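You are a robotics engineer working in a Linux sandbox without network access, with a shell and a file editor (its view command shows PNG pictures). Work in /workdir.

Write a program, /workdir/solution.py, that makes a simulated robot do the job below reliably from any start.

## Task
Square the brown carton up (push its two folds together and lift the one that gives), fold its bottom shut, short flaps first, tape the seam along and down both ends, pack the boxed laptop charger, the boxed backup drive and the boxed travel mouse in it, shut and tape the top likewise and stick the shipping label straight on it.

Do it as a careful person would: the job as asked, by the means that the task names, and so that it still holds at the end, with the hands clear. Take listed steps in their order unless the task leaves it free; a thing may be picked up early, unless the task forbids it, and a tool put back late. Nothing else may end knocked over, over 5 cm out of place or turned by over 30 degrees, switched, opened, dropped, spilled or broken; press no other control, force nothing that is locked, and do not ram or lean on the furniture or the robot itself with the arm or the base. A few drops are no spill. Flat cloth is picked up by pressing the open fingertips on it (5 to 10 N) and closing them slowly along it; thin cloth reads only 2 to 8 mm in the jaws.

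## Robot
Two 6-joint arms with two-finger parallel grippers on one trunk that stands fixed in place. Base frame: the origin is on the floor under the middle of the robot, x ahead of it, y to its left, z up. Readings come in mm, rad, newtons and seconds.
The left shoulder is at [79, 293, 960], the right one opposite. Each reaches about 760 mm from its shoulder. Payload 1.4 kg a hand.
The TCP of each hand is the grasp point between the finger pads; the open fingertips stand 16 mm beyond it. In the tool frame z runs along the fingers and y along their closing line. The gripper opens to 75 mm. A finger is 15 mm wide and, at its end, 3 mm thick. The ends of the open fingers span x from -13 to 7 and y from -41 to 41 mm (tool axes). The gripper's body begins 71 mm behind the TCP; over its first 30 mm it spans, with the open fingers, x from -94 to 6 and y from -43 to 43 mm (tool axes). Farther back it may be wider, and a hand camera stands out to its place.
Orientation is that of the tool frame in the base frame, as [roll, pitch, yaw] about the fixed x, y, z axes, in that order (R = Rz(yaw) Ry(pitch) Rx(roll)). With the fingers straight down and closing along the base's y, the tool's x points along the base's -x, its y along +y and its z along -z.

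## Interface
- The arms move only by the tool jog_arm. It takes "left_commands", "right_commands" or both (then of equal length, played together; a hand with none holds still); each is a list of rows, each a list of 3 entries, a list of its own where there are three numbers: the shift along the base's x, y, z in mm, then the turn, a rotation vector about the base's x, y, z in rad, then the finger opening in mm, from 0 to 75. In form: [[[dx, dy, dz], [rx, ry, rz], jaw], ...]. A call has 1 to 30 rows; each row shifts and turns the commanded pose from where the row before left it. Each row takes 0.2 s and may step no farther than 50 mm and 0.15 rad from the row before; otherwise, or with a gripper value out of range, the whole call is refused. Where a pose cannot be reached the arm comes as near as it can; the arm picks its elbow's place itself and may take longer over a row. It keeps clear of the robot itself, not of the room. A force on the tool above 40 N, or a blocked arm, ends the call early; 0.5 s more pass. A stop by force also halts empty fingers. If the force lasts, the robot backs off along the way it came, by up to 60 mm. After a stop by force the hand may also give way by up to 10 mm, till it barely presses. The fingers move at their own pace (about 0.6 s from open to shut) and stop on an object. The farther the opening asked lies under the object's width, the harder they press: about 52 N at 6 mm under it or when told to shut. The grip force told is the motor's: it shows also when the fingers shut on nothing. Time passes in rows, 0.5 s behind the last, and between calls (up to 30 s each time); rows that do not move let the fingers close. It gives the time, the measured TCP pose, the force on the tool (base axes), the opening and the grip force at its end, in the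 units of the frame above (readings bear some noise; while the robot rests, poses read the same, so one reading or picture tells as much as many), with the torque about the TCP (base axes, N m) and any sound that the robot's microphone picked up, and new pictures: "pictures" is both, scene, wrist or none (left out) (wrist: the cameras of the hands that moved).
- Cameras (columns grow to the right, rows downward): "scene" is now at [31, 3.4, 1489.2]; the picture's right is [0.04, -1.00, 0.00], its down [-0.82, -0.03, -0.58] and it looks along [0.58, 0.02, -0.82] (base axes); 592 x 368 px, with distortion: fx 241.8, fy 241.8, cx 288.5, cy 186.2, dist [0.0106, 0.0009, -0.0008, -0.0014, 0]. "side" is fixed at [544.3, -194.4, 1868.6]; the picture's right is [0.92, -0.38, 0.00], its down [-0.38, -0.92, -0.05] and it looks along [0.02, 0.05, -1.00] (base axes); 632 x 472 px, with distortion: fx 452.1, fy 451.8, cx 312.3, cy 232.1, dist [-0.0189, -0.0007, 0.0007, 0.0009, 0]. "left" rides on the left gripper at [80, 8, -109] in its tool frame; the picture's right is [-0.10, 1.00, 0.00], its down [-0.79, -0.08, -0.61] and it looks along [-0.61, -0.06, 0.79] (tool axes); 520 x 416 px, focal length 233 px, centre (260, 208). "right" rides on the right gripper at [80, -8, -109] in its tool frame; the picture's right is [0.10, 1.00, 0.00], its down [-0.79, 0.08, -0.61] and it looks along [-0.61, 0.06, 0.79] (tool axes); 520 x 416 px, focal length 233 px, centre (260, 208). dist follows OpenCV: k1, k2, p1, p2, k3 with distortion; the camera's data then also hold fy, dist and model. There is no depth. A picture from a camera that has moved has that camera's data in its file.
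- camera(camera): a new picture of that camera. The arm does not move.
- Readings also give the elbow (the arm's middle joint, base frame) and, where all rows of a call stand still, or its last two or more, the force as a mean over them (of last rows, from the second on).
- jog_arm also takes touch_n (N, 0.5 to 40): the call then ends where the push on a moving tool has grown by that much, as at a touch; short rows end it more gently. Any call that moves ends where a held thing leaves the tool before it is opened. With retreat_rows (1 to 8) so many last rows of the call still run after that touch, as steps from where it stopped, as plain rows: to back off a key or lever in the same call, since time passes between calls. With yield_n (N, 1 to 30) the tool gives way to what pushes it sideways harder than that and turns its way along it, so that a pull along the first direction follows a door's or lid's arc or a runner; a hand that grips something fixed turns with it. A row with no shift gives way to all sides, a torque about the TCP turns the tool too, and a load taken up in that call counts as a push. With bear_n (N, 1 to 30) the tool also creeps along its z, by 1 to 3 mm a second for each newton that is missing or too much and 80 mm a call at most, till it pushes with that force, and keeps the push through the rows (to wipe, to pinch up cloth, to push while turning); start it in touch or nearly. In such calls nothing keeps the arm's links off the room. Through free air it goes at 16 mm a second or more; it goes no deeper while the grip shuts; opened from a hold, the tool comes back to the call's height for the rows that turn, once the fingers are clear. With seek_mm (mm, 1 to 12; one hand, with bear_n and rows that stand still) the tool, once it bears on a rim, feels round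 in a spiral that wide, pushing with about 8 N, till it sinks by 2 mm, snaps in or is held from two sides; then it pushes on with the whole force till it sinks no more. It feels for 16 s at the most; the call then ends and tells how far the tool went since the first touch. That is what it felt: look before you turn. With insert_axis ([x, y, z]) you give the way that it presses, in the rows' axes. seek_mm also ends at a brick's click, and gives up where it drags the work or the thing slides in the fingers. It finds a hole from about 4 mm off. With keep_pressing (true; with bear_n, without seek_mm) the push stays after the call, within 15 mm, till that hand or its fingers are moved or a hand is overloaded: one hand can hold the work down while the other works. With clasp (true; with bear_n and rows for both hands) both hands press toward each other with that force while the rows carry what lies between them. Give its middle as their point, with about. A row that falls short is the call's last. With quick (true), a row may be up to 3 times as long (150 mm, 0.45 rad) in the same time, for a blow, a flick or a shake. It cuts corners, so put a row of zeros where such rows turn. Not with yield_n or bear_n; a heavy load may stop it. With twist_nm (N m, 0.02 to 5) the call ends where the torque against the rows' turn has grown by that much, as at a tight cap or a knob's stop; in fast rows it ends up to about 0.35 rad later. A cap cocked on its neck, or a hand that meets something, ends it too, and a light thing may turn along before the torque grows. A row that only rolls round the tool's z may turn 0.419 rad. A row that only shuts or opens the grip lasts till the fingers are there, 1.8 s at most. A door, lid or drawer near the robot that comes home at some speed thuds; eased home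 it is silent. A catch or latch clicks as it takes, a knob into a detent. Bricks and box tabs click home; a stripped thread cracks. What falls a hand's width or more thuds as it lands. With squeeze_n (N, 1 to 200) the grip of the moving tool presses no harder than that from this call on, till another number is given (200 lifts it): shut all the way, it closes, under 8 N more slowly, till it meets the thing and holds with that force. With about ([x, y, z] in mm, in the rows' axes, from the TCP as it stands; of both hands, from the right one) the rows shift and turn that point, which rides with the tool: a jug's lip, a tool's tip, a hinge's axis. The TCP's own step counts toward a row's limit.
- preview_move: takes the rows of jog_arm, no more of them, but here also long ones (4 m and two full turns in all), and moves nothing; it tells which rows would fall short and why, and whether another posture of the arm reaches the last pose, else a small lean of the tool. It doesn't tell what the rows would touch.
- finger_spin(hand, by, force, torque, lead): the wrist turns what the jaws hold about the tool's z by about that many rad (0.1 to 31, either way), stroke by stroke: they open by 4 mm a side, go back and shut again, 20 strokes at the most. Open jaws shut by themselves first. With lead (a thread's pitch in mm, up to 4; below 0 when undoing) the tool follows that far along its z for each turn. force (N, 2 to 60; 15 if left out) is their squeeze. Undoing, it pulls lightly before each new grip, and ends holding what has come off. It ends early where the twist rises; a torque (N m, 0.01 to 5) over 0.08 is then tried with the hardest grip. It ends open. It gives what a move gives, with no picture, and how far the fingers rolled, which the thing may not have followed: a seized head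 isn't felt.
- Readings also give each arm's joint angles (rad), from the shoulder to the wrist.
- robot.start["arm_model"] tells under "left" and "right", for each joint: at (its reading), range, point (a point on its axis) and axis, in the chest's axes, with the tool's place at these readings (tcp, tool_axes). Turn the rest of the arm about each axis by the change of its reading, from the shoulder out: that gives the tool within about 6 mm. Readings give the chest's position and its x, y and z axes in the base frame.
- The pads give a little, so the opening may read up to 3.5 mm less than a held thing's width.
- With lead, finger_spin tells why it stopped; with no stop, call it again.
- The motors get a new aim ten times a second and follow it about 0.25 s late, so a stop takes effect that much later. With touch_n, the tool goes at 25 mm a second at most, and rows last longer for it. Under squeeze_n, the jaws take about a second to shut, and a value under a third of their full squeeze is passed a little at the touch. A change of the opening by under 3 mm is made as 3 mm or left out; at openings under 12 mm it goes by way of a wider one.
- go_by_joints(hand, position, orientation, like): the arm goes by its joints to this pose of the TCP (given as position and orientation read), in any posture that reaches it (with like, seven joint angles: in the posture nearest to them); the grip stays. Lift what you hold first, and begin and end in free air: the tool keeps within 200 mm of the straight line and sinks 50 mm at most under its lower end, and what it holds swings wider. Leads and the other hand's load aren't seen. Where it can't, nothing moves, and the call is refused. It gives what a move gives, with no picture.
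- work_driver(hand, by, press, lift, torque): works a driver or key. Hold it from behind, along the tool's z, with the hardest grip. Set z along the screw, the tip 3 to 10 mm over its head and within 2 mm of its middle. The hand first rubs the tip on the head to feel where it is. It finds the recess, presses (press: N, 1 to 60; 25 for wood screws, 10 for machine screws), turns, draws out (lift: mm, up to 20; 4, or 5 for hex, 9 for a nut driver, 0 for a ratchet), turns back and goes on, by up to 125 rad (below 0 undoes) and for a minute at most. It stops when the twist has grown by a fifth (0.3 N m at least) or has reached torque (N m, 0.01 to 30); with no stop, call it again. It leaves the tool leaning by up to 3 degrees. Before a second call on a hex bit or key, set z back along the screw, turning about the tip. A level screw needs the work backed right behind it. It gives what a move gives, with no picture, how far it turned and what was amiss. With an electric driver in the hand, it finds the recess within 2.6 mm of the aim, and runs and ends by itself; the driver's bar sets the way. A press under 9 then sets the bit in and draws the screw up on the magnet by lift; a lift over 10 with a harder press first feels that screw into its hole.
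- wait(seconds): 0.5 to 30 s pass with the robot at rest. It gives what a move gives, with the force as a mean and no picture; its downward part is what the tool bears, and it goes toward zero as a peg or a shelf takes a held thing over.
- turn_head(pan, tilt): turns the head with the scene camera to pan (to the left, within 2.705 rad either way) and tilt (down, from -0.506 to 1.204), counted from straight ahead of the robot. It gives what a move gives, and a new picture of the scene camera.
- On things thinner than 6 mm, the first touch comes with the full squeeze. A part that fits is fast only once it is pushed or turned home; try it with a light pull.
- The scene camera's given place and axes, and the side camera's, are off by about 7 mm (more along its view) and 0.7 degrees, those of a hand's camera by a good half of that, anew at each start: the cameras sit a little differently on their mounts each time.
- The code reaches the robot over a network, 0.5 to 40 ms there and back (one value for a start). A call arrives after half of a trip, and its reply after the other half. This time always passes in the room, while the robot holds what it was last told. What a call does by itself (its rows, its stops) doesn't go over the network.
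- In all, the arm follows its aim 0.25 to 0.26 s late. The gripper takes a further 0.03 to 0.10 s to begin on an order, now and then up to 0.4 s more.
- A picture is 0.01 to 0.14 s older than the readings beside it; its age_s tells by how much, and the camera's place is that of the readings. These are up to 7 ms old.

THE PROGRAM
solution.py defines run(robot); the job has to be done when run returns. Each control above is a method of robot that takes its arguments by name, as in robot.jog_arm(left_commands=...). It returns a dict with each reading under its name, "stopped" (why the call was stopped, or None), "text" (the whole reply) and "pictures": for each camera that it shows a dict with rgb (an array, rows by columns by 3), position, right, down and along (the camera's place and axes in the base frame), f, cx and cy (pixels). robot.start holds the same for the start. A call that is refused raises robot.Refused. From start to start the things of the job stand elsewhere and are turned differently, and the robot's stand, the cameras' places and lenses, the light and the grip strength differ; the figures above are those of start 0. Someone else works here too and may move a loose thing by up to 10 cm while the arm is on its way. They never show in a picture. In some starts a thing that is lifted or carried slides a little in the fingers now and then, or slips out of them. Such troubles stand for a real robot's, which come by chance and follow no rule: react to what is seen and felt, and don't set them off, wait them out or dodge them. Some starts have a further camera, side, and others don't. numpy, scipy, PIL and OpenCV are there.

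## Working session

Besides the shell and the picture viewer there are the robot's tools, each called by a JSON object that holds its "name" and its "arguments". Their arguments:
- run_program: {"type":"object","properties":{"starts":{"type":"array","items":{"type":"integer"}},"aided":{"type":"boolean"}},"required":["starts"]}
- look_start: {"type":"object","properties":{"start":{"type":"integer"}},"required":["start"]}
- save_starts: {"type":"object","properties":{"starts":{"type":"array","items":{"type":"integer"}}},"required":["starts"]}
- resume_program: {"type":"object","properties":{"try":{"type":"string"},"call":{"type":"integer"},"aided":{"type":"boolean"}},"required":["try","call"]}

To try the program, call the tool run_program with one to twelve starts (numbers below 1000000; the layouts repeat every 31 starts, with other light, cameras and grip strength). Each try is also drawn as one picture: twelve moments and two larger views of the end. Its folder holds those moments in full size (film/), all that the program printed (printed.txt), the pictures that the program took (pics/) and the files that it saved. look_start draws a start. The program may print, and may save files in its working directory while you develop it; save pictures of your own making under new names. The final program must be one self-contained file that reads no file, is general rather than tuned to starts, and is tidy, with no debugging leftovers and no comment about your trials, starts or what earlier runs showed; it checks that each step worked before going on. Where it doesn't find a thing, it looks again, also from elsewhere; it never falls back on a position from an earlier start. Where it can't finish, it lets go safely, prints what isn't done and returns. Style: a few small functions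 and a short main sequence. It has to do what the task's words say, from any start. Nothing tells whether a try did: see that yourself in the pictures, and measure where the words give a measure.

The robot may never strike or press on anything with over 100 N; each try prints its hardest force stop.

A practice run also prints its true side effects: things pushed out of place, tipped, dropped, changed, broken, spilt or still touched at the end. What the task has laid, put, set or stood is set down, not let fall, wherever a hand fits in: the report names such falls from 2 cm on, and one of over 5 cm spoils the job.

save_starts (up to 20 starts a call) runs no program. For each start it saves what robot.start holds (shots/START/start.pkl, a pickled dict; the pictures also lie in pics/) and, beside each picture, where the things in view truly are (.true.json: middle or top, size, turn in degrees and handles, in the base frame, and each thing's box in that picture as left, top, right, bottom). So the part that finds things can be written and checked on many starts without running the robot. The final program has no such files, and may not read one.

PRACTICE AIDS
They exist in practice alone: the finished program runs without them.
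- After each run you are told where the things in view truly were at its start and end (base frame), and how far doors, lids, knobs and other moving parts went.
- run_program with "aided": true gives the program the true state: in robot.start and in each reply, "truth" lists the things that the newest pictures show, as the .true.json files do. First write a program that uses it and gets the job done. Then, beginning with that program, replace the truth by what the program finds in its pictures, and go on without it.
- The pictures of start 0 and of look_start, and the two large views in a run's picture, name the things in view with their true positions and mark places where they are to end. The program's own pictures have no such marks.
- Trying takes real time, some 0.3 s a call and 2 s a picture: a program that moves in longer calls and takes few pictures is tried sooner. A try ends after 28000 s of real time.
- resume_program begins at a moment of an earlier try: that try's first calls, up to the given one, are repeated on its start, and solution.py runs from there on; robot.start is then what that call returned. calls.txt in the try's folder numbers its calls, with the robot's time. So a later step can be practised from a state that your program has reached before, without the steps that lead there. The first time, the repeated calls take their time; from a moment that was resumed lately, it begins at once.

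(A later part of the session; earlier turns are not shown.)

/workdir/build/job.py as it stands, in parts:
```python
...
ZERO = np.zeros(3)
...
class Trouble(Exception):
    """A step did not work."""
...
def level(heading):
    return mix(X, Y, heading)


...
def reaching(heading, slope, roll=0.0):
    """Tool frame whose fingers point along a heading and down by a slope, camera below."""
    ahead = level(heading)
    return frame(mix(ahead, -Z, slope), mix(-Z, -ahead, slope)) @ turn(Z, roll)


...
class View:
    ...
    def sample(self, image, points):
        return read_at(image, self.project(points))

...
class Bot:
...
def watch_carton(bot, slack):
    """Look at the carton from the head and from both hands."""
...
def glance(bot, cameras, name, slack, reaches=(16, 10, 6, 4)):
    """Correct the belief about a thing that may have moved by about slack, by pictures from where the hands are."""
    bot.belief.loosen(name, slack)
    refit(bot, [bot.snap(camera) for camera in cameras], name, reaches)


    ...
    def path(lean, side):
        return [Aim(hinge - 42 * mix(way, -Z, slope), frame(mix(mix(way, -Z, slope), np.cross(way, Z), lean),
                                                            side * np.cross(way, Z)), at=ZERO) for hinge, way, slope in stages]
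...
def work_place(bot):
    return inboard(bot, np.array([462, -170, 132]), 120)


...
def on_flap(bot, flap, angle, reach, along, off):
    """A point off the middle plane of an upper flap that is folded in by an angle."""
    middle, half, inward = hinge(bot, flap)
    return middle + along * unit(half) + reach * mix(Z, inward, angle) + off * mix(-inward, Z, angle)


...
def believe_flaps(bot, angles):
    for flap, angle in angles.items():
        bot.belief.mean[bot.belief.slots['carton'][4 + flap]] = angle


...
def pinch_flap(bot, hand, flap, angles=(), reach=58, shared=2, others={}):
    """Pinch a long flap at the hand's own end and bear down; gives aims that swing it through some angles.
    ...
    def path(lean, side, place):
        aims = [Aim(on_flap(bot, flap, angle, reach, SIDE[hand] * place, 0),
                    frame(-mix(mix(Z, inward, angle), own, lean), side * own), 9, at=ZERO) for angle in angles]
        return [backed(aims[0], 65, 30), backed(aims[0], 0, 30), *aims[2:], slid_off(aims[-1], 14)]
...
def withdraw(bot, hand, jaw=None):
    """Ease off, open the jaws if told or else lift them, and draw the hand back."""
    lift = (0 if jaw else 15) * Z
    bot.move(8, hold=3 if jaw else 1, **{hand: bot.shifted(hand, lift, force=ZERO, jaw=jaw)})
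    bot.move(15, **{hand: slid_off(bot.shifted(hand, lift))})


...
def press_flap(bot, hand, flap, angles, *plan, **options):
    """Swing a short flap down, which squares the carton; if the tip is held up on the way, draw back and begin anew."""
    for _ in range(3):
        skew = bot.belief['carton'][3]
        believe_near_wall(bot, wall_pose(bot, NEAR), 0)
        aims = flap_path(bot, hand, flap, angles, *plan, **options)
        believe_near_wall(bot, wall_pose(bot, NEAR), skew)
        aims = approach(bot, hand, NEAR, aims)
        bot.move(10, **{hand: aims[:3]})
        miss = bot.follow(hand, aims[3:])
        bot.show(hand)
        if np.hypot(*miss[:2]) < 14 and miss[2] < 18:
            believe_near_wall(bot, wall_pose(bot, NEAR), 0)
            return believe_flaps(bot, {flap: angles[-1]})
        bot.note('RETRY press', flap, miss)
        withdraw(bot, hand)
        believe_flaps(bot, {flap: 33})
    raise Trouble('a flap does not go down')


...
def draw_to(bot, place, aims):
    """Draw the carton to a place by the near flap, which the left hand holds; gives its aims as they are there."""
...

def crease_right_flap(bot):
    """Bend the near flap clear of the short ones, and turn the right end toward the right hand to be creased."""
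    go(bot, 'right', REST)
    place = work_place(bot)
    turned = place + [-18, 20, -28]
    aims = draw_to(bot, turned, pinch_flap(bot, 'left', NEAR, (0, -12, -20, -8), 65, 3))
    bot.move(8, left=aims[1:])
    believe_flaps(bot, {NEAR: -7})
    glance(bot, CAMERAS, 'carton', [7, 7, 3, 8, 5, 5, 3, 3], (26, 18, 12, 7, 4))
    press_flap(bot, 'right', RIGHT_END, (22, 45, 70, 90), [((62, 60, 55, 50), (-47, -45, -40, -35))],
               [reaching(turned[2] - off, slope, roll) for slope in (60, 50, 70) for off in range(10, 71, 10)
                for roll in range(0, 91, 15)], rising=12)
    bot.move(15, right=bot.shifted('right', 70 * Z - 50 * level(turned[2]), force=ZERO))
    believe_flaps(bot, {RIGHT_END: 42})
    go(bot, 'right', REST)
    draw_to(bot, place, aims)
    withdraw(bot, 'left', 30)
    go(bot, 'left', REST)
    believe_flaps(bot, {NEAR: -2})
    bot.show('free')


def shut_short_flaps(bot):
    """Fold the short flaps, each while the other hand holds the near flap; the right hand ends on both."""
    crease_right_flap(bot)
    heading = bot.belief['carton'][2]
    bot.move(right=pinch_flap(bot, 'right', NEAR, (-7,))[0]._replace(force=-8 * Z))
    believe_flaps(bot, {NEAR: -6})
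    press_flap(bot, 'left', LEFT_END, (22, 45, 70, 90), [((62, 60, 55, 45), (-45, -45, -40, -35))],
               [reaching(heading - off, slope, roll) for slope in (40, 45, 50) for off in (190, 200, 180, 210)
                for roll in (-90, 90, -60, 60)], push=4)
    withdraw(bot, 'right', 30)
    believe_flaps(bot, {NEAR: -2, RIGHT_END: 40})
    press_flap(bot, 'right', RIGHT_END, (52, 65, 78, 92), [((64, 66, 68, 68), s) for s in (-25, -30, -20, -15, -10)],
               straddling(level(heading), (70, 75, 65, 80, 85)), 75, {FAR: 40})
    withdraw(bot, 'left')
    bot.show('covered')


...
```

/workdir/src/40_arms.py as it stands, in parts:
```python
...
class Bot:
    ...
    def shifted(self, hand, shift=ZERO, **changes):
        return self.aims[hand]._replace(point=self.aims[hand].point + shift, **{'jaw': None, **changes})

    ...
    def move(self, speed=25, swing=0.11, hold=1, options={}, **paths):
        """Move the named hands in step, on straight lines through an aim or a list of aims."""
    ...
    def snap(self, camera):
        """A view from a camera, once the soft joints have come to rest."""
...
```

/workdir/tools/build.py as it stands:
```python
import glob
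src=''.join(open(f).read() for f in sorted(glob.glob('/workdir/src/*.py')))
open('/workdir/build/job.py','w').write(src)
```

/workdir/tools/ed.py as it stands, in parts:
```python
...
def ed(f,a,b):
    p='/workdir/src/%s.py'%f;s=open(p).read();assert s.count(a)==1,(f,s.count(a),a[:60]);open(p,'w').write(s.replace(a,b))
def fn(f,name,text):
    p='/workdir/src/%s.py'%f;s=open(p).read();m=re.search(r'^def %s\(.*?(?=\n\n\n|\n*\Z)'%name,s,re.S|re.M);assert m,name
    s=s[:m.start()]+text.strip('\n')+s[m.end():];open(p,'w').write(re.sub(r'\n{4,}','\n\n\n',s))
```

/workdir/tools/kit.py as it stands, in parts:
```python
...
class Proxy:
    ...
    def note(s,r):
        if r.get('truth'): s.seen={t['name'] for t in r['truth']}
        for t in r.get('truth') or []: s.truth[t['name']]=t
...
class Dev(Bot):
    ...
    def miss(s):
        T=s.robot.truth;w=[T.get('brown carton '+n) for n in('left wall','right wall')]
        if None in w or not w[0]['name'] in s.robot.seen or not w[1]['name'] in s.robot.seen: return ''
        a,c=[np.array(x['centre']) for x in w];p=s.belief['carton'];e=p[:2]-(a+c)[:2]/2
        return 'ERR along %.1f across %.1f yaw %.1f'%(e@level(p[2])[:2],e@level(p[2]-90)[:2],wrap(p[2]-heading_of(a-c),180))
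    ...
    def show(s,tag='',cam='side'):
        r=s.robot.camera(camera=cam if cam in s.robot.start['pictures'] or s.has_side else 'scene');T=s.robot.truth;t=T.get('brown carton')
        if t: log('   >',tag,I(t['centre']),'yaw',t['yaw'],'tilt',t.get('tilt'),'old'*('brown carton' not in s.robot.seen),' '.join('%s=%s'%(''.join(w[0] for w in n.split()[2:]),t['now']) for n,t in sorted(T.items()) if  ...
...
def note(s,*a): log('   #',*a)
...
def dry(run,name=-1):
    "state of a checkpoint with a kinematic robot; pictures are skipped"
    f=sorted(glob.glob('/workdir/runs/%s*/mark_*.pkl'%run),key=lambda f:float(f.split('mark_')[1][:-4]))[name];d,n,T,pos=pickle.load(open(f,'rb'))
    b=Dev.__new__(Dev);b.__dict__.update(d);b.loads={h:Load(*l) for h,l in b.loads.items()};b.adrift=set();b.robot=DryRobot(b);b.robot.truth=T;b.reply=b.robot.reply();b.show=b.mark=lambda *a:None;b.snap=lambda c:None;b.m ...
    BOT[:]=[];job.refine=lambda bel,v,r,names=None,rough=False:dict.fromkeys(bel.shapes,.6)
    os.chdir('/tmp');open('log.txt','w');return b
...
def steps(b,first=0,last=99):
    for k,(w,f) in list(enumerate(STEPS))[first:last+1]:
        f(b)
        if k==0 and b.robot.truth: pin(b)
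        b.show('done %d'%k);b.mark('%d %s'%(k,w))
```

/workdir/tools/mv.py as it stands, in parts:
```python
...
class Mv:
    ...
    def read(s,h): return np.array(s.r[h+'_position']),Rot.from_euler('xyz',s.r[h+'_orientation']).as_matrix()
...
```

View /tmp/m.png

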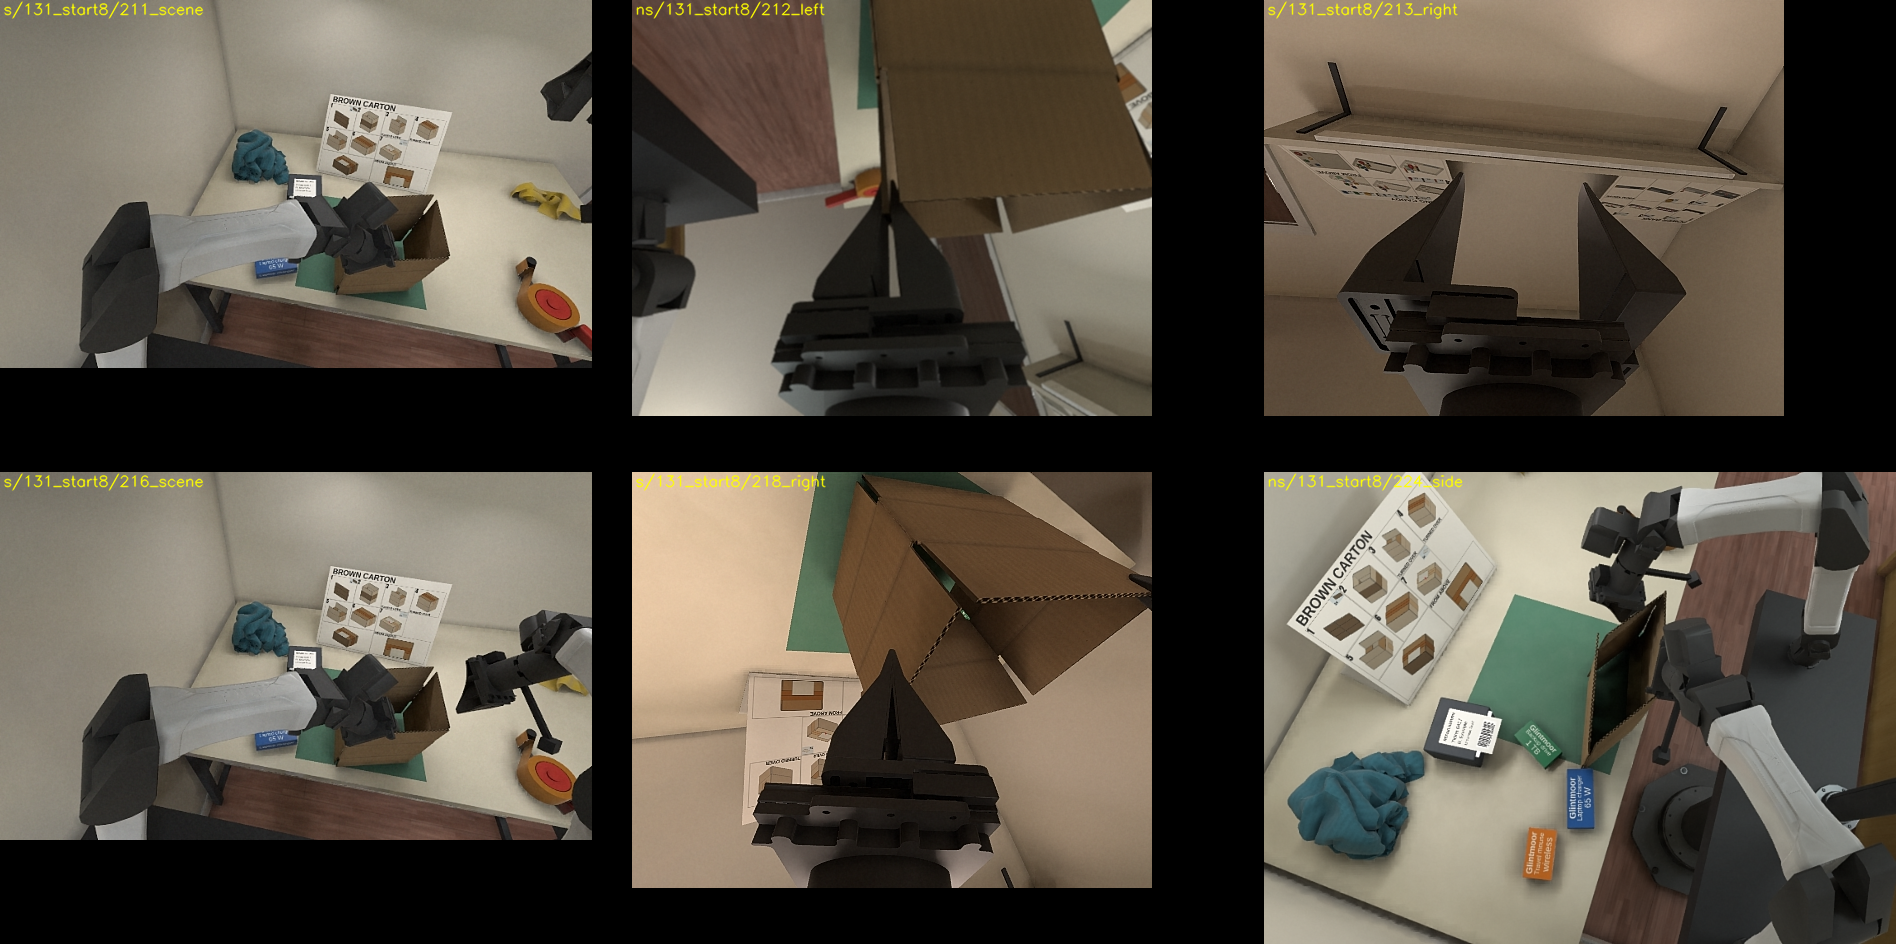

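```bash
cd /workdir && cp -r src backup/src_w18 && python3 - <<'EOF'
import sys; sys.path.insert(0,'tools')
from ed import *
fn('64_flaps','crease_right_flap','''def stands(bot, flap):
    """Whether the head sees card where a flap would be if it stood upright."""
    view = bot.snap('scene')
    points = np.array([[on_flap(bot, flap, 0, reach, along, 0) for along in range(-40, 41, 10)] for reach in (45, 55, 65)])
    bot.note('stands', view.sample(view.masks['card'], points).mean())
    return view.sample(view.masks['card'], points).mean() > 0.5


def crease_right_flap(bot):
    """Turn the right end toward the right hand by the near flap, and crease it; tells whether it stays half folded.

    The near flap is held clear of the short ones. A packed carton is heavy enough to have it bent out for good.
    """
    go(bot, 'right', REST)
    place = work_place(bot)
    turned = place + [-18, 20, -28]
    aims = draw_to(bot, turned, pinch_flap(bot, 'left', NEAR, (0, -12, -20, -8) if rim(bot) == UPRIGHT else (0, -4), 65, 3))
    bot.show('drawn')
    bot.move(8, left=aims[1:])
    bot.show('bent')
    believe_flaps(bot, {NEAR: -4})
    glance(bot, ['scene', 'left'], 'carton', [7, 7, 3, 8, 5, 5, 3, 3], (26, 18, 12, 7, 4))
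    press_flap(bot, 'right', RIGHT_END, (22, 45, 70, 90), [((64, 60, 55, 50), (-57, -48, -40, -35))],
               [reaching(turned[2] - off, slope, roll) for slope in (60, 50, 70) for off in range(10, 71, 10)
                for roll in range(0, 91, 15)], rising=12)
    bot.move(15, right=bot.shifted('right', 70 * Z - 50 * level(turned[2]), force=ZERO))
    believe_flaps(bot, {RIGHT_END: 42})
    go(bot, 'right', REST)
    draw_to(bot, place, aims)
    withdraw(bot, 'left', 30)
    go(bot, 'left', REST)
    believe_flaps(bot, {NEAR: -2})
    bot.show('free')
    if not stands(bot, RIGHT_END):
        return True
    believe_flaps(bot, {RIGHT_END: 0})
    watch_carton(bot, [15, 15, 8, 10, 5, 5, 5, 5])
    return False
''')
ed('64_flaps','''    crease_right_flap(bot)
    heading''','''    if not any(crease_right_flap(bot) for _ in range(3)):
        raise Trouble('a short flap does not crease')
    heading''')
ed('64_flaps','''        withdraw(bot, hand)
        believe_flaps(bot, {flap: 33})
''','''        withdraw(bot, hand)
''')
ed('64_flaps','''np.hypot(*miss[:2]) < 14 and miss[2] < 18''','''np.hypot(*miss[:2]) < 14 and -9 < miss[2] < 18''')
EOF
cat tools/ed.py; tools/sol <<'EOF'
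steps(b,3,3)
EOF
```

```text
"ed('45_plan', old, new): exact replacement;  fn('45_plan', name, text): replace a top-level function"
import re
def ed(f,a,b):
    p='/workdir/src/%s.py'%f;s=open(p).read();assert s.count(a)==1,(f,s.count(a),a[:60]);open(p,'w').write(s.replace(a,b))
def fn(f,name,text):
    p='/workdir/src/%s.py'%f;s=open(p).read();m=re.search(r'^def %s\(.*?(?=\n\n\n|\n*\Z)'%name,s,re.S|re.M);assert m,name
    s=s[:m.start()]+text.strip('\n')+s[m.end():];open(p,'w').write(re.sub(r'\n{4,}','\n\n\n',s))
```

{"name": "resume_program", "arguments": {"try": "131_start8", "call": 165, "aided": true}}

```text
start 8: the program ran to its end; ended at 428 s after 87 calls; force stops 0; side effects: carton left bottom is still touched; carton right bottom is still touched; picture: runs/132_start8/film.png
truly, at the start (base frame, mm): boxed laptop charger middle [416.0, 116.0, 757.0], turned -70.0 degrees; brown carton inside top [428.0, -145.0, 818.0], turned -101.0 degrees; boxed backup drive middle [539.0, 38.0, 752.0], turned 152.0 degrees; boxed travel mouse middle [456.0, 250.0, 758.0], turned -77.0 degrees; shipping label middle [672.0, 68.0, 815.0], turned -84.0 degrees; brown carton back bottom flap middle [355.0, -283.0, 751.0], turned to 0.0 degrees (shut 90.0, open 0.0); brown carton front bottom flap middle [385.0, -136.0, 742.0], turned to 0.0 degrees (shut 90.0, open 0.0); brown carton left bottom flap middle [395.0, -107.0, 748.0], turned to 0.0 degrees (shut 90.0, open 0.0); brown carton back wall middle [437.0, -300.0, 751.0], turned to 178.0 degrees (shut 90.0, open 0.0); brown carton left wall middle [473.0, -123.0, 748.0], turned to 2.0 degrees (shut 90.0, open 0.0); brown carton back top flap middle [520.0, -316.0, 751.0], turned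 to 0.0 degrees (shut 90.0, open 0.0); brown carton front top flap middle [549.0, -169.0, 742.0], turned to 0.0 degrees (shut 90.0, open 0.0); brown carton left top flap middle [551.0, -139.0, 748.0], turned to 0.0 degrees (shut 90.0, open 0.0)
truly, at the end (base frame, mm): brown carton middle [408.0, -218.0, 861.0], turned -51.0 degrees; boxed laptop charger middle [416.0, 116.0, 757.0], turned -70.0 degrees; boxed backup drive middle [539.0, 38.0, 752.0], turned 152.0 degrees; boxed travel mouse middle [456.0, 250.0, 758.0], turned -77.0 degrees; shipping label middle [672.0, 68.0, 815.0], turned -84.0 degrees; brown carton front bottom flap middle [407.0, -218.0, 945.0], turned to -1.1 degrees (shut 90.0, open 0.0); brown carton right bottom flap middle [514.0, -224.0, 902.0], turned to 92.1 degrees (shut 90.0, open 0.0); brown carton left bottom flap middle [425.0, -120.0, 901.0], turned to 93.0 degrees (shut 90.0, open 0.0); brown carton back bottom flap middle [536.0, -123.0, 945.0], turned to -8.7 degrees (shut 90.0, open 0.0); brown carton back wall middle [531.0, -126.0, 861.0], turned to 92.6 degrees (shut 90.0, open 0.0); brown carton left wall middle [402.0, -89.0, 861.0], turned to 87.4 degrees (shut 90.0, open 0.0); brown carton front top flap middle [407.0, -218.0, 778.0], turned to -1.4 degrees (shut 90.0, open 0.0); brown carton right top flap middle [537.0, -255.0, 782.0], turned to 0.0 degrees (shut 90.0, open 0.0); brown carton back top flap middle [531.0, -127.0, 778.0], turned to 1.4 degrees (shut 90.0, open 0.0); brown carton left top flap middle [402.0, -89.0, 782.0], turned to 0.0 degrees (shut 90.0, open 0.0); label feeder middle [698.0, 71.0, 777.0], turned -84.0 degrees
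truly, parts that move: brown carton back bottom flap turns from 90 (shut) to 0 (open) degrees: 0 at the start, -24.3 to 1.1 on the way, -8.7 at the end; brown carton front bottom flap turns from 90 (shut) to 0 (open) degrees: 0 at the start, -7.3 to 0 on the way, -1.1 at the end; brown carton left bottom flap turns from 90 (shut) to 0 (open) degrees: 0 at the start, 0 to 93 on the way, 93 at the end; brown carton back wall turns from 90 (shut) to 0 (open) degrees: 178 at the start, 45 to 178 on the way, 92.6 at the end; brown carton left wall turns from 90 (shut) to 0 (open) degrees: 2 at the start, 2 to 135 on the way, 87.4 at the end; brown carton back top flap turns from 90 (shut) to 0 (open) degrees: 0 at the start, 0 to 1.4 on the way, 1.4 at the end; brown carton front top flap turns from 90 (shut) to 0 (open) degrees: 0 at the start, -2.4 to 5.6 on the way, -1.4 at the end; brown carton left top flap turns from 90 (shut) to 0 (open) degrees: 0 at the start, 0 to 0 on the way, 0 at the end
```

```bash
cd /workdir; tools/seg 132_start8 "" "MARK 3" 200 | grep -vE "^(go|tip_up|withdraw|pinch)" | head -60
```

```text
 # ease left 14 (-49, 50, 0)
 # fit glance carton 0.40 [468.4 -172.1 131.1 -19.3 -4.8 0.1 -0.3 -5.6] ERR along -2.3 across -2.1 yaw -0.3
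draw_to:1569 334 l [354 -100 973] e [3 -4 1] [0 0 1] F [2 -2 0] g2 
 > drawn [371 -178 863] yaw -76 tilt 90 bbf=-5.4 lw=79.2 
crease_ri:1592 335 l [346 -101 972] e [-1 -4 0] [-1 1 0] F [1 -1 5] g2 
 > bent [367 -178 863] yaw -77 tilt 89 bbf=-5.4 fbf=-2.2 lw=79.2 
 # fit glance carton 0.40 [445.4 -176.9 103.4 -10. -2.1 -0.4 -0.6 -6.3] ERR along -3.1 across 0.2 yaw 0.2
 # ease right 5 (74, 70, 60)
 # fit glance carton 0.46 [445.1 -176.9 103.6 -10.6 -2. -0.5 -3.5 -6.3] ERR along -2.9 across -0.1 yaw 0.4
press_fla:1547 345 r [413 -285 966] e [-1 0 -1] [0 0 1] F [2 -2 0] g0 
follow:692 346 r [410 -260 960] e [2 -1 -3] [0 0 1] F [2 -4 3] g0 
follow:692 347 r [408 -240 948] e [-3 -3 1] [0 0 1] F [-1 -4 1] g0 
follow:692 349 r [409 -224 925] e [-10 0 2] [1 2 1] F [-1 -1 3] g0 
follow:692 350 r [412 -223 910] e [-17 3 5] [1 4 0] F [-5 0 6] g0 
 > right [374 -173 862] yaw -75 tilt 90 bbf=-7.6 fbf=-4.3 ftf=-2.4 lw=87.1 rbf=83.3 
crease_ri:1599 352 r [452 -273 975] e [11 1 0] [0 -3 -1] F [-1 -1 -1] g0 !!2
draw_to:1569 359 l [350 -156 974] e [0 -1 2] [0 0 -1] F [-1 2 0] g2 
 > free [403 -214 861] yaw -49 tilt 90 bbf=-7.6 rbf=41.1 
 # stands 0.0
 # ease right 14 (-44, 65, 5)
 # fit glance carton 0.63 [466.8 -175.2 131.1 -7.5 -1.3 43.9 -0.5 -7. ] ERR along -2 across -2.6 yaw 0.5
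shut_shor:1619 379 r [454 -285 966] e [0 1 1] [0 0 0] F [0 1 14] g2 
 # ease left 20 (-48, 40, -90)
 # fit glance carton 0.47 [468.5 -175.5 130.9 -8.1 -2. 37.6 -6.6 -8.2] ERR along -3.1 across -2.6 yaw 0.4
press_fla:1547 388 l [355 -110 965] e [0 1 0] [0 0 0] F [-2 2 -1] g0 
follow:692 390 l [373 -131 962] e [1 1 0] [0 0 0] F [-4 5 0] g0 
follow:692 391 l [382 -144 947] e [-2 3 1] [0 0 0] F [-6 8 5] g0 
follow:692 392 l [395 -156 936] e [-1 -4 13] [-2 -1 0] F [-4 6 9] g0 
follow:692 394 l [398 -151 923] e [2 -9 18] [-4 -1 0] F [0 0 8] g0 
 > left [410 -219 861] yaw -50 tilt 90 bbf=-8.7 fbf=-7.2 lbf=65.3 lw=84.4 rbf=41 
 # RETRY press 0 [2.9 -7.7 18.1]
 # ease left 20 (-48, 40, -90)
 # fit glance carton 0.43 [473.6 -181. 130.4 -6.3 -3.4 37.7 -6.5 -9.3] ERR along -3.1 across -2.5 yaw 0.5
press_fla:1547 402 l [360 -117 965] e [-1 1 0] [0 0 0] F [-1 1 0] g0 
follow:692 404 l [381 -140 964] e [3 -1 2] [-1 -1 0] F [-1 2 1] g0 
follow:692 405 l [392 -150 945] e [2 3 -2] [0 0 0] F [-2 3 1] g0 
follow:692 407 l [398 -159 925] e [-2 0 1] [0 0 0] F [-5 6 7] g0 
follow:692 408 l [403 -154 911] e [1 -4 6] [-2 0 0] F [-1 -1 5] g0 
 > left [410 -219 861] yaw -50 tilt 90 bbf=-8.7 fbf=-7 lbf=81.1 lw=87.1 rbf=41 
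 # ease right 9 (42, 70, 0)
 # fit glance carton 0.53 [470.6 -177. 129.6 -2.3 81.6 38.2 -1. -9.2] ERR along -3.2 across -2.5 yaw 0.5
press_fla:1547 420 r [501 -238 951] e [0 -1 -4] [0 1 1] F [2 0 0] g75 
follow:692 421 r [490 -228 939] e [-4 1 -5] [0 1 1] F [3 -1 0] g75 
follow:692 422 r [487 -223 929] e [-3 -1 -4] [0 1 1] F [3 -1 2] g75 
follow:692 423 r [484 -219 916] e [-2 -4 -3] [-1 1 0] F [2 -1 2] g75 
follow:692 424 r [484 -218 903] e [-1 -6 0] [-1 0 0] F [2 -2 5] g75 
 > right [408 -218 861] yaw -51 tilt 90 bbf=-8.7 lbf=93 lw=87.4 rbf=91.9 
 > covered [408 -218 861] yaw -51 tilt 90 bbf=-8.7 lbf=93 lw=87.4 rbf=92.1 
 > done 3 [408 -218 861] yaw -51 tilt 90 bbf=-8.7 lbf=93 lw=87.4 rbf=92.1 
MARK 3 fold the short bottom flaps call 252 t 428.3
```

```bash
cd /workdir && cat tools/g5.py; python3 tools/g5.py "[(462,-170,132)]" "[167,94.5]" 16 2>&1 | cut -c1-260
```

```text
import sys; sys.path.insert(0,'/workdir/tools')
from kit import *
explain(int(sys.argv[3]) if len(sys.argv)>3 else 6)
for x,y,psi in eval(sys.argv[1]):
  for rm in eval(sys.argv[2]):
    b=dry('108_start2',2);b.belief.set('carton',[x,y,psi,-16*(rm>100),0,0,0,-5],[1]*8,partial(box_shape,rm));b.travel(left=REST,right=REST)
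    print(x,y,psi,rm);job.work_place=lambda b:np.array([x,y,psi]);shut_short_flaps(b);succeeds(shut_long_flaps,b)
462 -170 132 167
   pinch_flap left (-43, 50, 6) []
   flap_path right (84, 82, 45) ['0:8 room[ -5  27  69  84  70 -44]', '1:14 room[ -4  26  72  81  70 -43]', '2:9 [  3   9 -12]~w-3', '3:8 [  3   9 -12]~w-3', '4:15 [  3  13 -27]~w-3', '6:15 [  5  42 -72]~w-3']
Traceback (most recent call last):
  File "/workdir/tools/g5.py", line 7, in <module>
    print(x,y,psi,rm);job.work_place=lambda b:np.array([x,y,psi]);shut_short_flaps(b);succeeds(shut_long_flaps,b)
                                                                  ~~~~~~~~~~~~~~~~^^^
  File "/workdir/build/job.py", line 1616, in shut_short_flaps
    if not any(crease_right_flap(bot) for _ in range(3)):
           ~~~^^^^^^^^^^^^^^^^^^^^^^^^^^^^^^^^^^^^^^^^^^
  File "/workdir/build/job.py", line 1616, in <genexpr>
    if not any(crease_right_flap(bot) for _ in range(3)):
               ~~~~~~~~~~~~~~~~~^^^^^
  File "/workdir/build/job.py", line 1607, in crease_right_flap
    if not stands(bot, RIGHT_END):
           ~~~~~~^^^^^^^^^^^^^^^^
  File "/workdir/build/job.py", line 1578, in stands
    bot.note('stands', view.sample(view.masks['card'], points).mean())
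                       ^^^^^^^^^^^
AttributeError: 'NoneType' object has no attribute 'sample'
```

```bash
cd /workdir && sed -i 's/job.refine=lambda bel,v,r,names=None,rough=False:dict.fromkeys(bel.shapes,.6)/&;job.stands=lambda *a:False/' tools/kit.py && python3 - <<'EOF'
import sys; sys.path.insert(0,'tools')
from ed import *
ed('64_flaps','[((64, 60, 55, 50), (-57, -48, -40, -35))]','[((66, 61, 55, 50), (-54, -47, -40, -35))]')
ed('64_flaps','[((62, 60, 55, 45), (-45, -45, -40, -35))]','[((65, 61, 55, 45), (-52, -47, -40, -35))]')
EOF
python3 tools/build.py; python3 tools/g5.py "[(462,-170,132)]" "[167,94.5]" 18 2>&1 | cut -c1-300
```

```text
462 -170 132 167
   pinch_flap left (-43, 50, 6) []
   flap_path right (74, 82, 45) ['0:16 room[ -6  25  71  80  70 -34]', '2:11 [  3   9 -12]~w-3', '3:11 [  3   9 -12]~w-3', '4:16 [  3  13 -27]~w-3']
   pinch_flap right (-33, 64, 16) []
   flap_path left (-48, 40, -90) []
   flap_path left (-48, 40, -90) []
   flap_path left (-48, 40, -90) []
Traceback (most recent call last):
  File "/workdir/tools/g5.py", line 7, in <module>
    print(x,y,psi,rm);job.work_place=lambda b:np.array([x,y,psi]);shut_short_flaps(b);succeeds(shut_long_flaps,b)
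                                                                  ~~~~~~~~~~~~~~~~^^^
  File "/workdir/build/job.py", line 1621, in shut_short_flaps
    press_flap(bot, 'left', LEFT_END, (22, 45, 70, 90), [((65, 61, 55, 45), (-52, -47, -40, -35))],
    ~~~~~~~~~~^^^^^^^^^^^^^^^^^^^^^^^^^^^^^^^^^^^^^^^^^^^^^^^^^^^^^^^^^^^^^^^^^^^^^^^^^^^^^^^^^^^^^
  File "/workdir/build/job.py", line 1555, in press_flap
    raise Trouble('a flap does not go down')
job.Trouble: a flap does not go down
```

```bash
cd /workdir && python3 - <<'EOF'
import sys; sys.path.insert(0,'tools')
from ed import *
ed('64_flaps','for slope in (60, 50, 70) for off in range(10, 71, 10)','for slope in (60, 50) for off in range(10, 71, 10)')
s=open('tools/kit.py').read()
s=s.replace(";job.stands=lambda *a:False",";job.stands=lambda *a:False;b.follow=lambda h,aims:(b.move(10,**{h:aims}),ZERO)[1]")
open('tools/kit.py','w').write(s)
EOF
python3 tools/build.py; python3 tools/g5.py "[(462,-170,132)]" "[167,94.5]" 18 2>&1 | cut -c1-300
```

```text
462 -170 132 167
   pinch_flap left (-43, 50, 6) []
   flap_path right (74, 72, 75) ['2:9 [3 4 3]~w-5t', '3:9 [  3  -9 -12]~w-3', '4:9 [  3 -18 -41]~w-3', '5:12 [ -4 -33 -81]~w-3', '6:13 [ -4 -33 -93]~w-3']
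   pinch_flap right (-33, 64, 16) []
   flap_path left (-48, 40, -90) []
   flap_path right (42, 70, 0) ['5:17 [ -4 -33 -81]~w-3', '6:12 [ -4  33 -93]~w-3']
   pinch_flap left (-41, 27, 46) ['3:14 [-21  -4   3]~other[-62  18 -41]', '4:11 [-21  -2   3]~other[-62  18 -41]', '6:3 [  3 -13 -27]~w-7t']
   pinch_flap left (-55, 27, -46) ['4:14 [-41  18 -41]~w-1', '5:6 [-49   3 -27]~w-1', '6:3 [  3   9 -12]~w-6t', '7:7 [-49   3 -27]~w-1', '8:8 [-49  13 -27]~w-1']
   press_long_flaps left (-48, 50, 0) ['0:16 room[50 42 42 56 91  1]']
462 -170 132 94.5
   pinch_flap left (-39, 49, 12) []
   flap_path right (94, 72, 75) ['2:14 [  3   9 -12]~w-3', '3:14 [  3   9 -12]~w-3']
   pinch_flap right (-33, 64, 16) []
   flap_path left (-48, 40, -90) []
   flap_path right (42, 70, 0) ['5:17 [ -4 -33 -81]~w-3', '6:12 [ -4  33 -93]~w-3']
   pinch_flap left (-41, 27, 46) ['3:15 [-21  -4   3]~other[-62  18 -41]', '4:11 [-21  -2   3]~other[-62  18 -41]', '5:14 arm3~w2', '6:3 [  3 -13 -27]~w-7t', '7:12 arm3~w2']
   pinch_flap left (-55, 27, -46) ['4:14 [-41  18 -41]~w-1', '5:6 [-49   3 -27]~w-1', '6:3 [  3   9 -12]~w-6t', '7:7 [-49   3 -27]~w-1', '8:8 [-49  13 -27]~w-1']
   press_long_flaps left (-48, 50, 0) []
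```

```bash
cd /workdir && tools/seg 131_start100 "MARK 4" FAILED 150 | grep -vE "^(go|take_gun|withdraw)" | tail -32; tools/sol <<'EOF'
steps(b,3,3)
EOF
```

```text
MARK 4 fold the long bottom flaps call 298 t 507.0
 # confirm gun 0.71 [422.3 -606.8 32.5] [425. -610. 30.]
 # fit confirm gun 0.84 [422. -607.2 31.8] 
tape_seam:1781 523 r [344 -687 884] e [-2 -1 -5] [0 0 0] F [0 -1 -5] g22 
tape_seam:1784 530 r [571 -524 1130] e [-10 3 -9] [1 2 -1] F [2 -1 -3] g22 !!0
tape_seam:1785 532 r [561 -300 926] e [-34 12 -23] [0 2 0] F [2 -1 -3] g22 !!-9
tape_seam:1786 534 r [577 -287 862] e [23 -20 1] [-4 -5 -1] F [-2 -1 -5] g22 
bear_down:1774 536 l [429 -131 905] e [-4 4 -4] [0 0 0] F [3 -1 27] g43 
 # -126.5 -47 miss [-4 -2 -2] [0 0 0] [0 0 0] [1 -1 -5]
 # -120.5 -47 miss [0 1 0] [0 1 1] [0 0 0] [-2 -1 -5]
 # -120.5 -47 miss [3 0 0] [0 1 1] [0 0 0] [-9 2 -3]
 # -120.5 -38.5 miss [2 0 -4] [0 1 1] [2 0 0] [-5 1 -6]
 # -120.5 -30 miss [1 1 1] [0 1 3] [3 0 0] [-6 -1 -6]
 # -120.5 -21.5 miss [0 1 1] [0 1 3] [4 0 0] [-5 0 -6]
 # -120.5 -13 miss [0 1 4] [0 0 2] [4 0 0] [-3 -1 -5]
 # -120.5 -13 miss [-2 1 0] [0 0 0] [4 0 0] [-5 2 -3]
 # heard ['rip', 'rip', 'rip']
 # -121.5 8 miss [8 -2 1] [1 -1 0] [3 0 0] [0 0 -4]
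bear_down:1774 547 l [430 -135 914] e [-2 0 5] [0 0 0] F [-2 2 15] g43 
 # fit glance carton 0.46 [466.5 -171.5 131.7 -0.1 89.6 90. 91. 90.2] 
 # -115.5 18 miss [3 -2 2] [-4 0 -1] [0 0 0] [-1 1 -4]
 # -97 18 miss [-53 12 2] [-6 1 -2] [0 0 0] [-1 -1 -5]
FAILED Trouble('the roller has left its track') [('steps', 139), ('tape_seam', 1795), ('to', 1735)]
```

{"name": "resume_program", "arguments": {"try": "131_start14", "call": 201, "aided": true}}

```text
start 14: the program ran to its end; ended at 470 s after 74 calls; force stops 0; side effects: carton left bottom is still touched; carton right bottom is still touched; picture: runs/133_start14/film.png
truly, at the start (base frame, mm): brown carton middle [484.0, -190.0, 742.0], turned -74.0 degrees; boxed laptop charger middle [393.0, 28.0, 757.0], turned 89.0 degrees; brown carton inside top [446.0, -200.0, 818.0], turned -74.0 degrees; boxed backup drive middle [477.0, 105.0, 752.0], turned -92.0 degrees; boxed travel mouse middle [433.0, 233.0, 758.0], turned -145.0 degrees; shipping label middle [626.0, 91.0, 815.0], turned -52.0 degrees; brown carton left bottom flap middle [399.0, -182.0, 748.0], turned to 0.0 degrees (shut 90.0, open 0.0); brown carton front bottom flap middle [404.0, -212.0, 742.0], turned to 0.0 degrees (shut 90.0, open 0.0); brown carton left wall middle [476.0, -161.0, 748.0], turned to 2.0 degrees (shut 90.0, open 0.0); brown carton back bottom flap middle [444.0, -357.0, 751.0], turned to 0.0 degrees (shut 90.0, open 0.0); brown carton left top flap middle [553.0, -139.0, 748.0], turned to 0.0 degrees (shut 90.0, open 0.0); brown carton front top flap middle [565.0, -167.0, 742.0], turned to 0.0 degrees (shut 90.0, open 0.0); brown carton back wall middle [525.0, -334.0, 751.0], turned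 to 178.0 degrees (shut 90.0, open 0.0); brown carton back top flap middle [606.0, -311.0, 751.0], turned to 0.0 degrees (shut 90.0, open 0.0); label feeder middle [647.0, 107.0, 777.0], turned -52.0 degrees
truly, at the end (base frame, mm): brown carton middle [409.0, -213.0, 861.0], turned -50.0 degrees; boxed laptop charger middle [391.0, 63.0, 757.0], turned 89.0 degrees; boxed backup drive middle [477.0, 105.0, 752.0], turned -92.0 degrees; boxed travel mouse middle [433.0, 233.0, 758.0], turned -145.0 degrees; shipping label middle [626.0, 91.0, 815.0], turned -52.0 degrees; brown carton front bottom flap middle [408.0, -214.0, 945.0], turned to -1.1 degrees (shut 90.0, open 0.0); brown carton right bottom flap middle [515.0, -218.0, 902.0], turned to 91.2 degrees (shut 90.0, open 0.0); brown carton left bottom flap middle [424.0, -115.0, 902.0], turned to 91.5 degrees (shut 90.0, open 0.0); brown carton back bottom flap middle [534.0, -117.0, 945.0], turned to -7.6 degrees (shut 90.0, open 0.0); brown carton back wall middle [530.0, -120.0, 861.0], turned to 92.6 degrees (shut 90.0, open 0.0); brown carton right wall middle [538.0, -248.0, 861.0], turned to 87.4 degrees (shut 90.0, open 0.0); brown carton left wall middle [401.0, -85.0, 861.0], turned to 87.4 degrees (shut 90.0, open 0.0); brown carton front top flap middle [407.0, -214.0, 778.0], turned to -2.2 degrees (shut 90.0, open 0.0); brown carton right top flap middle [538.0, -249.0, 782.0], turned to -0.1 degrees (shut 90.0, open 0.0); brown carton back top flap middle [530.0, -120.0, 778.0], turned to 1.3 degrees (shut 90.0, open 0.0); brown carton left top flap middle [401.0, -85.0, 782.0], turned to 0.3 degrees (shut 90.0, open 0.0)
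truly, parts that move: brown carton left bottom flap turns from 90 (shut) to 0 (open) degrees: 0 at the start, 0 to 91.5 on the way, 91.5 at the end; brown carton front bottom flap turns from 90 (shut) to 0 (open) degrees: 0 at the start, -7.8 to 0 on the way, -1.1 at the end; brown carton left wall turns from 90 (shut) to 0 (open) degrees: 2 at the start, 2 to 135 on the way, 87.4 at the end; brown carton back bottom flap turns from 90 (shut) to 0 (open) degrees: 0 at the start, -24.3 to 2.1 on the way, -7.6 at the end; brown carton left top flap turns from 90 (shut) to 0 (open) degrees: 0 at the start, 0 to 2.3 on the way, 0.3 at the end; brown carton front top flap turns from 90 (shut) to 0 (open) degrees: 0 at the start, -2.4 to 5.4 on the way, -2.2 at the end; brown carton back wall turns from 90 (shut) to 0 (open) degrees: 178 at the start, 45 to 178 on the way, 92.6 at the end; brown carton back top flap turns from 90 (shut) to 0 (open) degrees: 0 at the start, 0 to 1.3 on the way, 1.3 at the end
```

```bash
cd /workdir && tools/seg 133_start14 "" "MARK 3" 200 | grep -E "fit|>|ease|RETRY|follow|stands" | cut -c1-120 | head -40; for s in 100 17 25 3 0; do echo == $s; grep -E "^tape_seam:178[45]|# -97 18|# -115.5 18" runs/131_start$s/log.txt | sed -E 's/ +/ /g' | cut -c1-110; done; grep -E "^   \? " runs/131_start100/log.txt | cut -c1-400 | tail -4
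```

```text
 # ease left 14 (-50, 50, -1)
 # fit glance carton 0.42 [463.5 -175.1 130.5 -16.8 -4.4 0.2 0.1 -5.1] ERR along -7.2 across -4.8 yaw -0.3
 > drawn [372 -171 862] yaw -75 tilt 90 bbf=-4.8 lw=77.1 
crease_ri:1592 392 l [344 -98 971] e [-3 -1 -1] [-1 1 0] F [1 -2 5] g3 
 > bent [366 -170 863] yaw -76 tilt 89 bbf=-4.8 lw=77.1 
 # fit glance carton 0.35 [445.5 -176.9 103.4 -12.5 -0.3 -1.6 -5. -4.6] ERR along -9.1 across -0.1 yaw 0.2
 # ease right 10 (74, 60, 60)
 # fit glance carton 0.43 [443.9 -175.9 103.2 -13. -1.2 -1.5 -4.1 -5. ] ERR along -7.7 across -1.4 yaw -0.1
follow:692 402 r [409 -256 964] e [1 -3 -1] [0 -1 1] F [4 -5 1] g0 
follow:692 404 r [409 -233 952] e [-1 -2 4] [0 0 1] F [1 -3 2] g0 
follow:692 405 r [409 -218 929] e [-7 2 5] [1 1 0] F [-2 -1 4] g0 
follow:692 406 r [410 -218 913] e [-15 4 8] [2 3 0] F [-2 1 6] g0 
 > right [371 -167 862] yaw -76 tilt 90 bbf=-6.9 fbf=-3.8 lw=86.9 rbf=82.1 
crease_ri:1599 408 r [440 -273 977] e [3 -2 2] [0 -1 0] F [0 0 0] g0 
 > free [407 -213 861] yaw -48 tilt 90 bbf=-6.9 rbf=40.3 
 # stands 0.0
 # ease right 14 (-44, 65, 5)
 # fit glance carton 0.66 [471. -179.3 131.7 -7.3 -1.1 40.7 -0.8 -7. ] ERR along -6.9 across -6.2 yaw 0.2
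 # ease left 20 (-48, 40, -90)
 # fit glance carton 0.47 [470.8 -181.1 131.3 -8.3 -1.1 40.3 -7.2 -7.5] ERR along -7.4 across -6.2 yaw 0.1
follow:692 446 l [370 -141 963] e [0 2 -1] [0 0 0] F [-3 5 1] g0 
follow:692 447 l [382 -153 945] e [-4 3 -3] [0 1 0] F [-5 7 4] g0 
follow:692 448 l [395 -162 928] e [-4 -3 4] [-1 1 0] F [-3 1 5] g0 
follow:692 450 l [398 -153 911] e [-3 -5 6] [-2 0 0] F [-1 -1 6] g0 
 > left [410 -215 861] yaw -49 tilt 90 bbf=-7.6 fbf=-7.8 ftf=-2.4 lbf=81.8 lw=86.9 rbf=40.2 
 # ease right 9 (42, 70, 0)
 # fit glance carton 0.49 [470. -176.9 129.8 -2.2 85.1 36.3 -1.2 -8.4] ERR along -7.2 across -5.3 yaw -0.1
follow:692 462 r [487 -229 941] e [-7 0 -3] [1 2 1] F [2 -1 2] g75 
follow:692 464 r [485 -222 933] e [-6 -1 0] [0 1 0] F [2 -2 2] g75 
follow:692 465 r [482 -218 917] e [-6 -4 -2] [0 2 0] F [2 -2 2] g75 
follow:692 466 r [481 -216 903] e [-7 -4 1] [-1 1 0] F [0 -2 3] g75 
 > right [408 -214 861] yaw -50 tilt 90 bbf=-7.6 ftf=-2.2 lbf=91.4 lw=87.4 rbf=91 
 > covered [409 -213 861] yaw -50 tilt 90 bbf=-7.6 ftf=-2.2 lbf=91.4 lw=87.4 rbf=91.2 
 > done 3 [409 -213 861] yaw -50 tilt 90 bbf=-7.6 ftf=-2.2 lbf=91.4 lw=87.4 rbf=91.2 
== 100
tape_seam:1784 530 r [ 571 -524 1130] e [-10 3 -9] [ 1 2 -1] F [ 2 -1 -3] g22 !!0
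tape_seam:1785 532 r [ 561 -300 926] e [-34 12 -23] [0 2 0] F [ 2 -1 -3] g22 !!-9
 # -115.5 18 miss [ 3 -2 2] [-4 0 -1] [0 0 0] [-1 1 -4]
 # -97 18 miss [-53 12 2] [-6 1 -2] [0 0 0] [-1 -1 -5]
== 17
tape_seam:1784 526 r [ 575 -534 1135] e [-3 -2 -8] [ 1 1 -1] F [ 3 -2 -2] g22 !!0
tape_seam:1785 528 r [ 587 -315 945] e [-3 2 -4] [ 0 -1 0] F [ 0 0 -2] g22 !!-6
 # -115.5 18 miss [ 3 -1 -4] [ 1 -1 -2] [0 0 0] [-4 1 -2]
 # -97 18 miss [ 4 -3 -1] [-1 0 0] [0 0 0] [-4 1 -2]
tape_seam:1784 1204 r [ 591 -536 1075] e [-3 -1 -4] [ 1 1 -1] F [ 2 -2 -3] g22 
tape_seam:1785 1206 r [ 601 -313 884] e [ 5 -2 8] [ 0 -1 0] F [-3 1 -6] g22 
 # -115.5 18 miss [ 0 -1 0] [ 0 -1 -1] [0 0 0] [ 1 0 -5]
 # -97 18 miss [ 4 -3 2] [ 0 -1 0] [0 0 0] [-3 2 -3]
== 25
tape_seam:1784 526 r [ 572 -535 1137] e [-8 -2 -5] [ 1 1 -1] F [ 0 0 -5] g22 !!0
tape_seam:1785 527 r [ 583 -313 942] e [-10 4 -7] [ 0 -1 0] F [-1 1 -4] g22 !!-7
 # -115.5 18 miss [ 0 -1 -1] [ 0 -1 -3] [0 0 0] [ 2 -1 -5]
 # -97 18 miss [ 5 -4 -1] [ 0 0 -3] [0 0 0] [-3 1 -2]
 # -97 18 miss [-1 -1 2] [-3 2 -2] [0 0 0] [ 3 -1 -6]
tape_seam:1784 1219 r [ 596 -536 1071] e [-4 -4 -8] [ 1 1 -1] F [ 2 -2 -2] g22 
tape_seam:1785 1221 r [ 602 -305 881] e [2 1 5] [ 0 -1 0] F [ 1 -1 -3] g22 
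 # -115.5 18 miss [ 1 -1 -2] [0 1 4] [0 0 0] [ 0 1 -5]
 # -97 18 miss [ 4 -3 1] [0 2 5] [0 0 0] [-2 1 -5]
== 3
tape_seam:1784 559 r [ 580 -526 1134] e [-5 1 -6] [ 1 2 -1] F [ 2 0 -4] g22 !!0
tape_seam:1785 561 r [ 579 -306 937] e [-18 4 -12] [0 0 0] F [-1 0 -6] g22 !!-9
 # -115.5 18 miss [ 6 -5 -6] [ 1 -3 -7] [0 0 0] [-2 1 -2]
 # -115.5 18 miss [-4 3 4] [-2 0 -3] [0 0 0] [ 3 -2 -6]
 # -115.5 18 miss [ 5 -3 -4] [ 0 -1 -6] [0 0 0] [-4 1 -2]
 # -115.5 18 miss [-3 2 3] [-3 0 -3] [0 0 0] [ 3 -2 -7]
 # -97 18 miss [ 4 -2 -5] [-2 -1 -5] [0 0 0] [-4 2 -2]
 # -97 18 miss [-1 1 2] [-4 1 -2] [0 0 0] [ 2 -1 -6]
tape_seam:1784 1234 r [ 589 -540 1077] e [-3 -6 -2] [ 1 1 -1] F [ 3 -1 -3] g22 
tape_seam:1785 1235 r [ 598 -310 885] e [ 4 -1 8] [ 0 -1 0] F [ 2 0 -3] g22 
 # -115.5 18 miss [-2 1 1] [ 0 0 -2] [0 0 0] [-3 0 -4]
 # -97 18 miss [ 4 -2 1] [ 1 0 -3] [0 0 0] [-2 2 -4]
== 0
tape_seam:1784 557 r [ 580 -529 1136] e [ 2 -1 -6] [ 0 1 -1] F [ 1 -1 -3] g22 !!0
tape_seam:1785 560 r [ 577 -307 933] e [-14 6 -15] [0 1 0] F [ 3 -1 -2] g22 !!-7
 # -115.5 18 miss [ 0 -1 -3] [ 0 -3 1] [0 0 0] [-3 1 -2]
 # -97 18 miss [ 1 -1 -1] [ 0 -2 3] [0 0 0] [-3 1 -3]
   ? left joints allow a turn about the tool's z of: [1.92, -1.92]
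   ? right joints allow a turn about the tool's z of: [1.92, -1.92]
```

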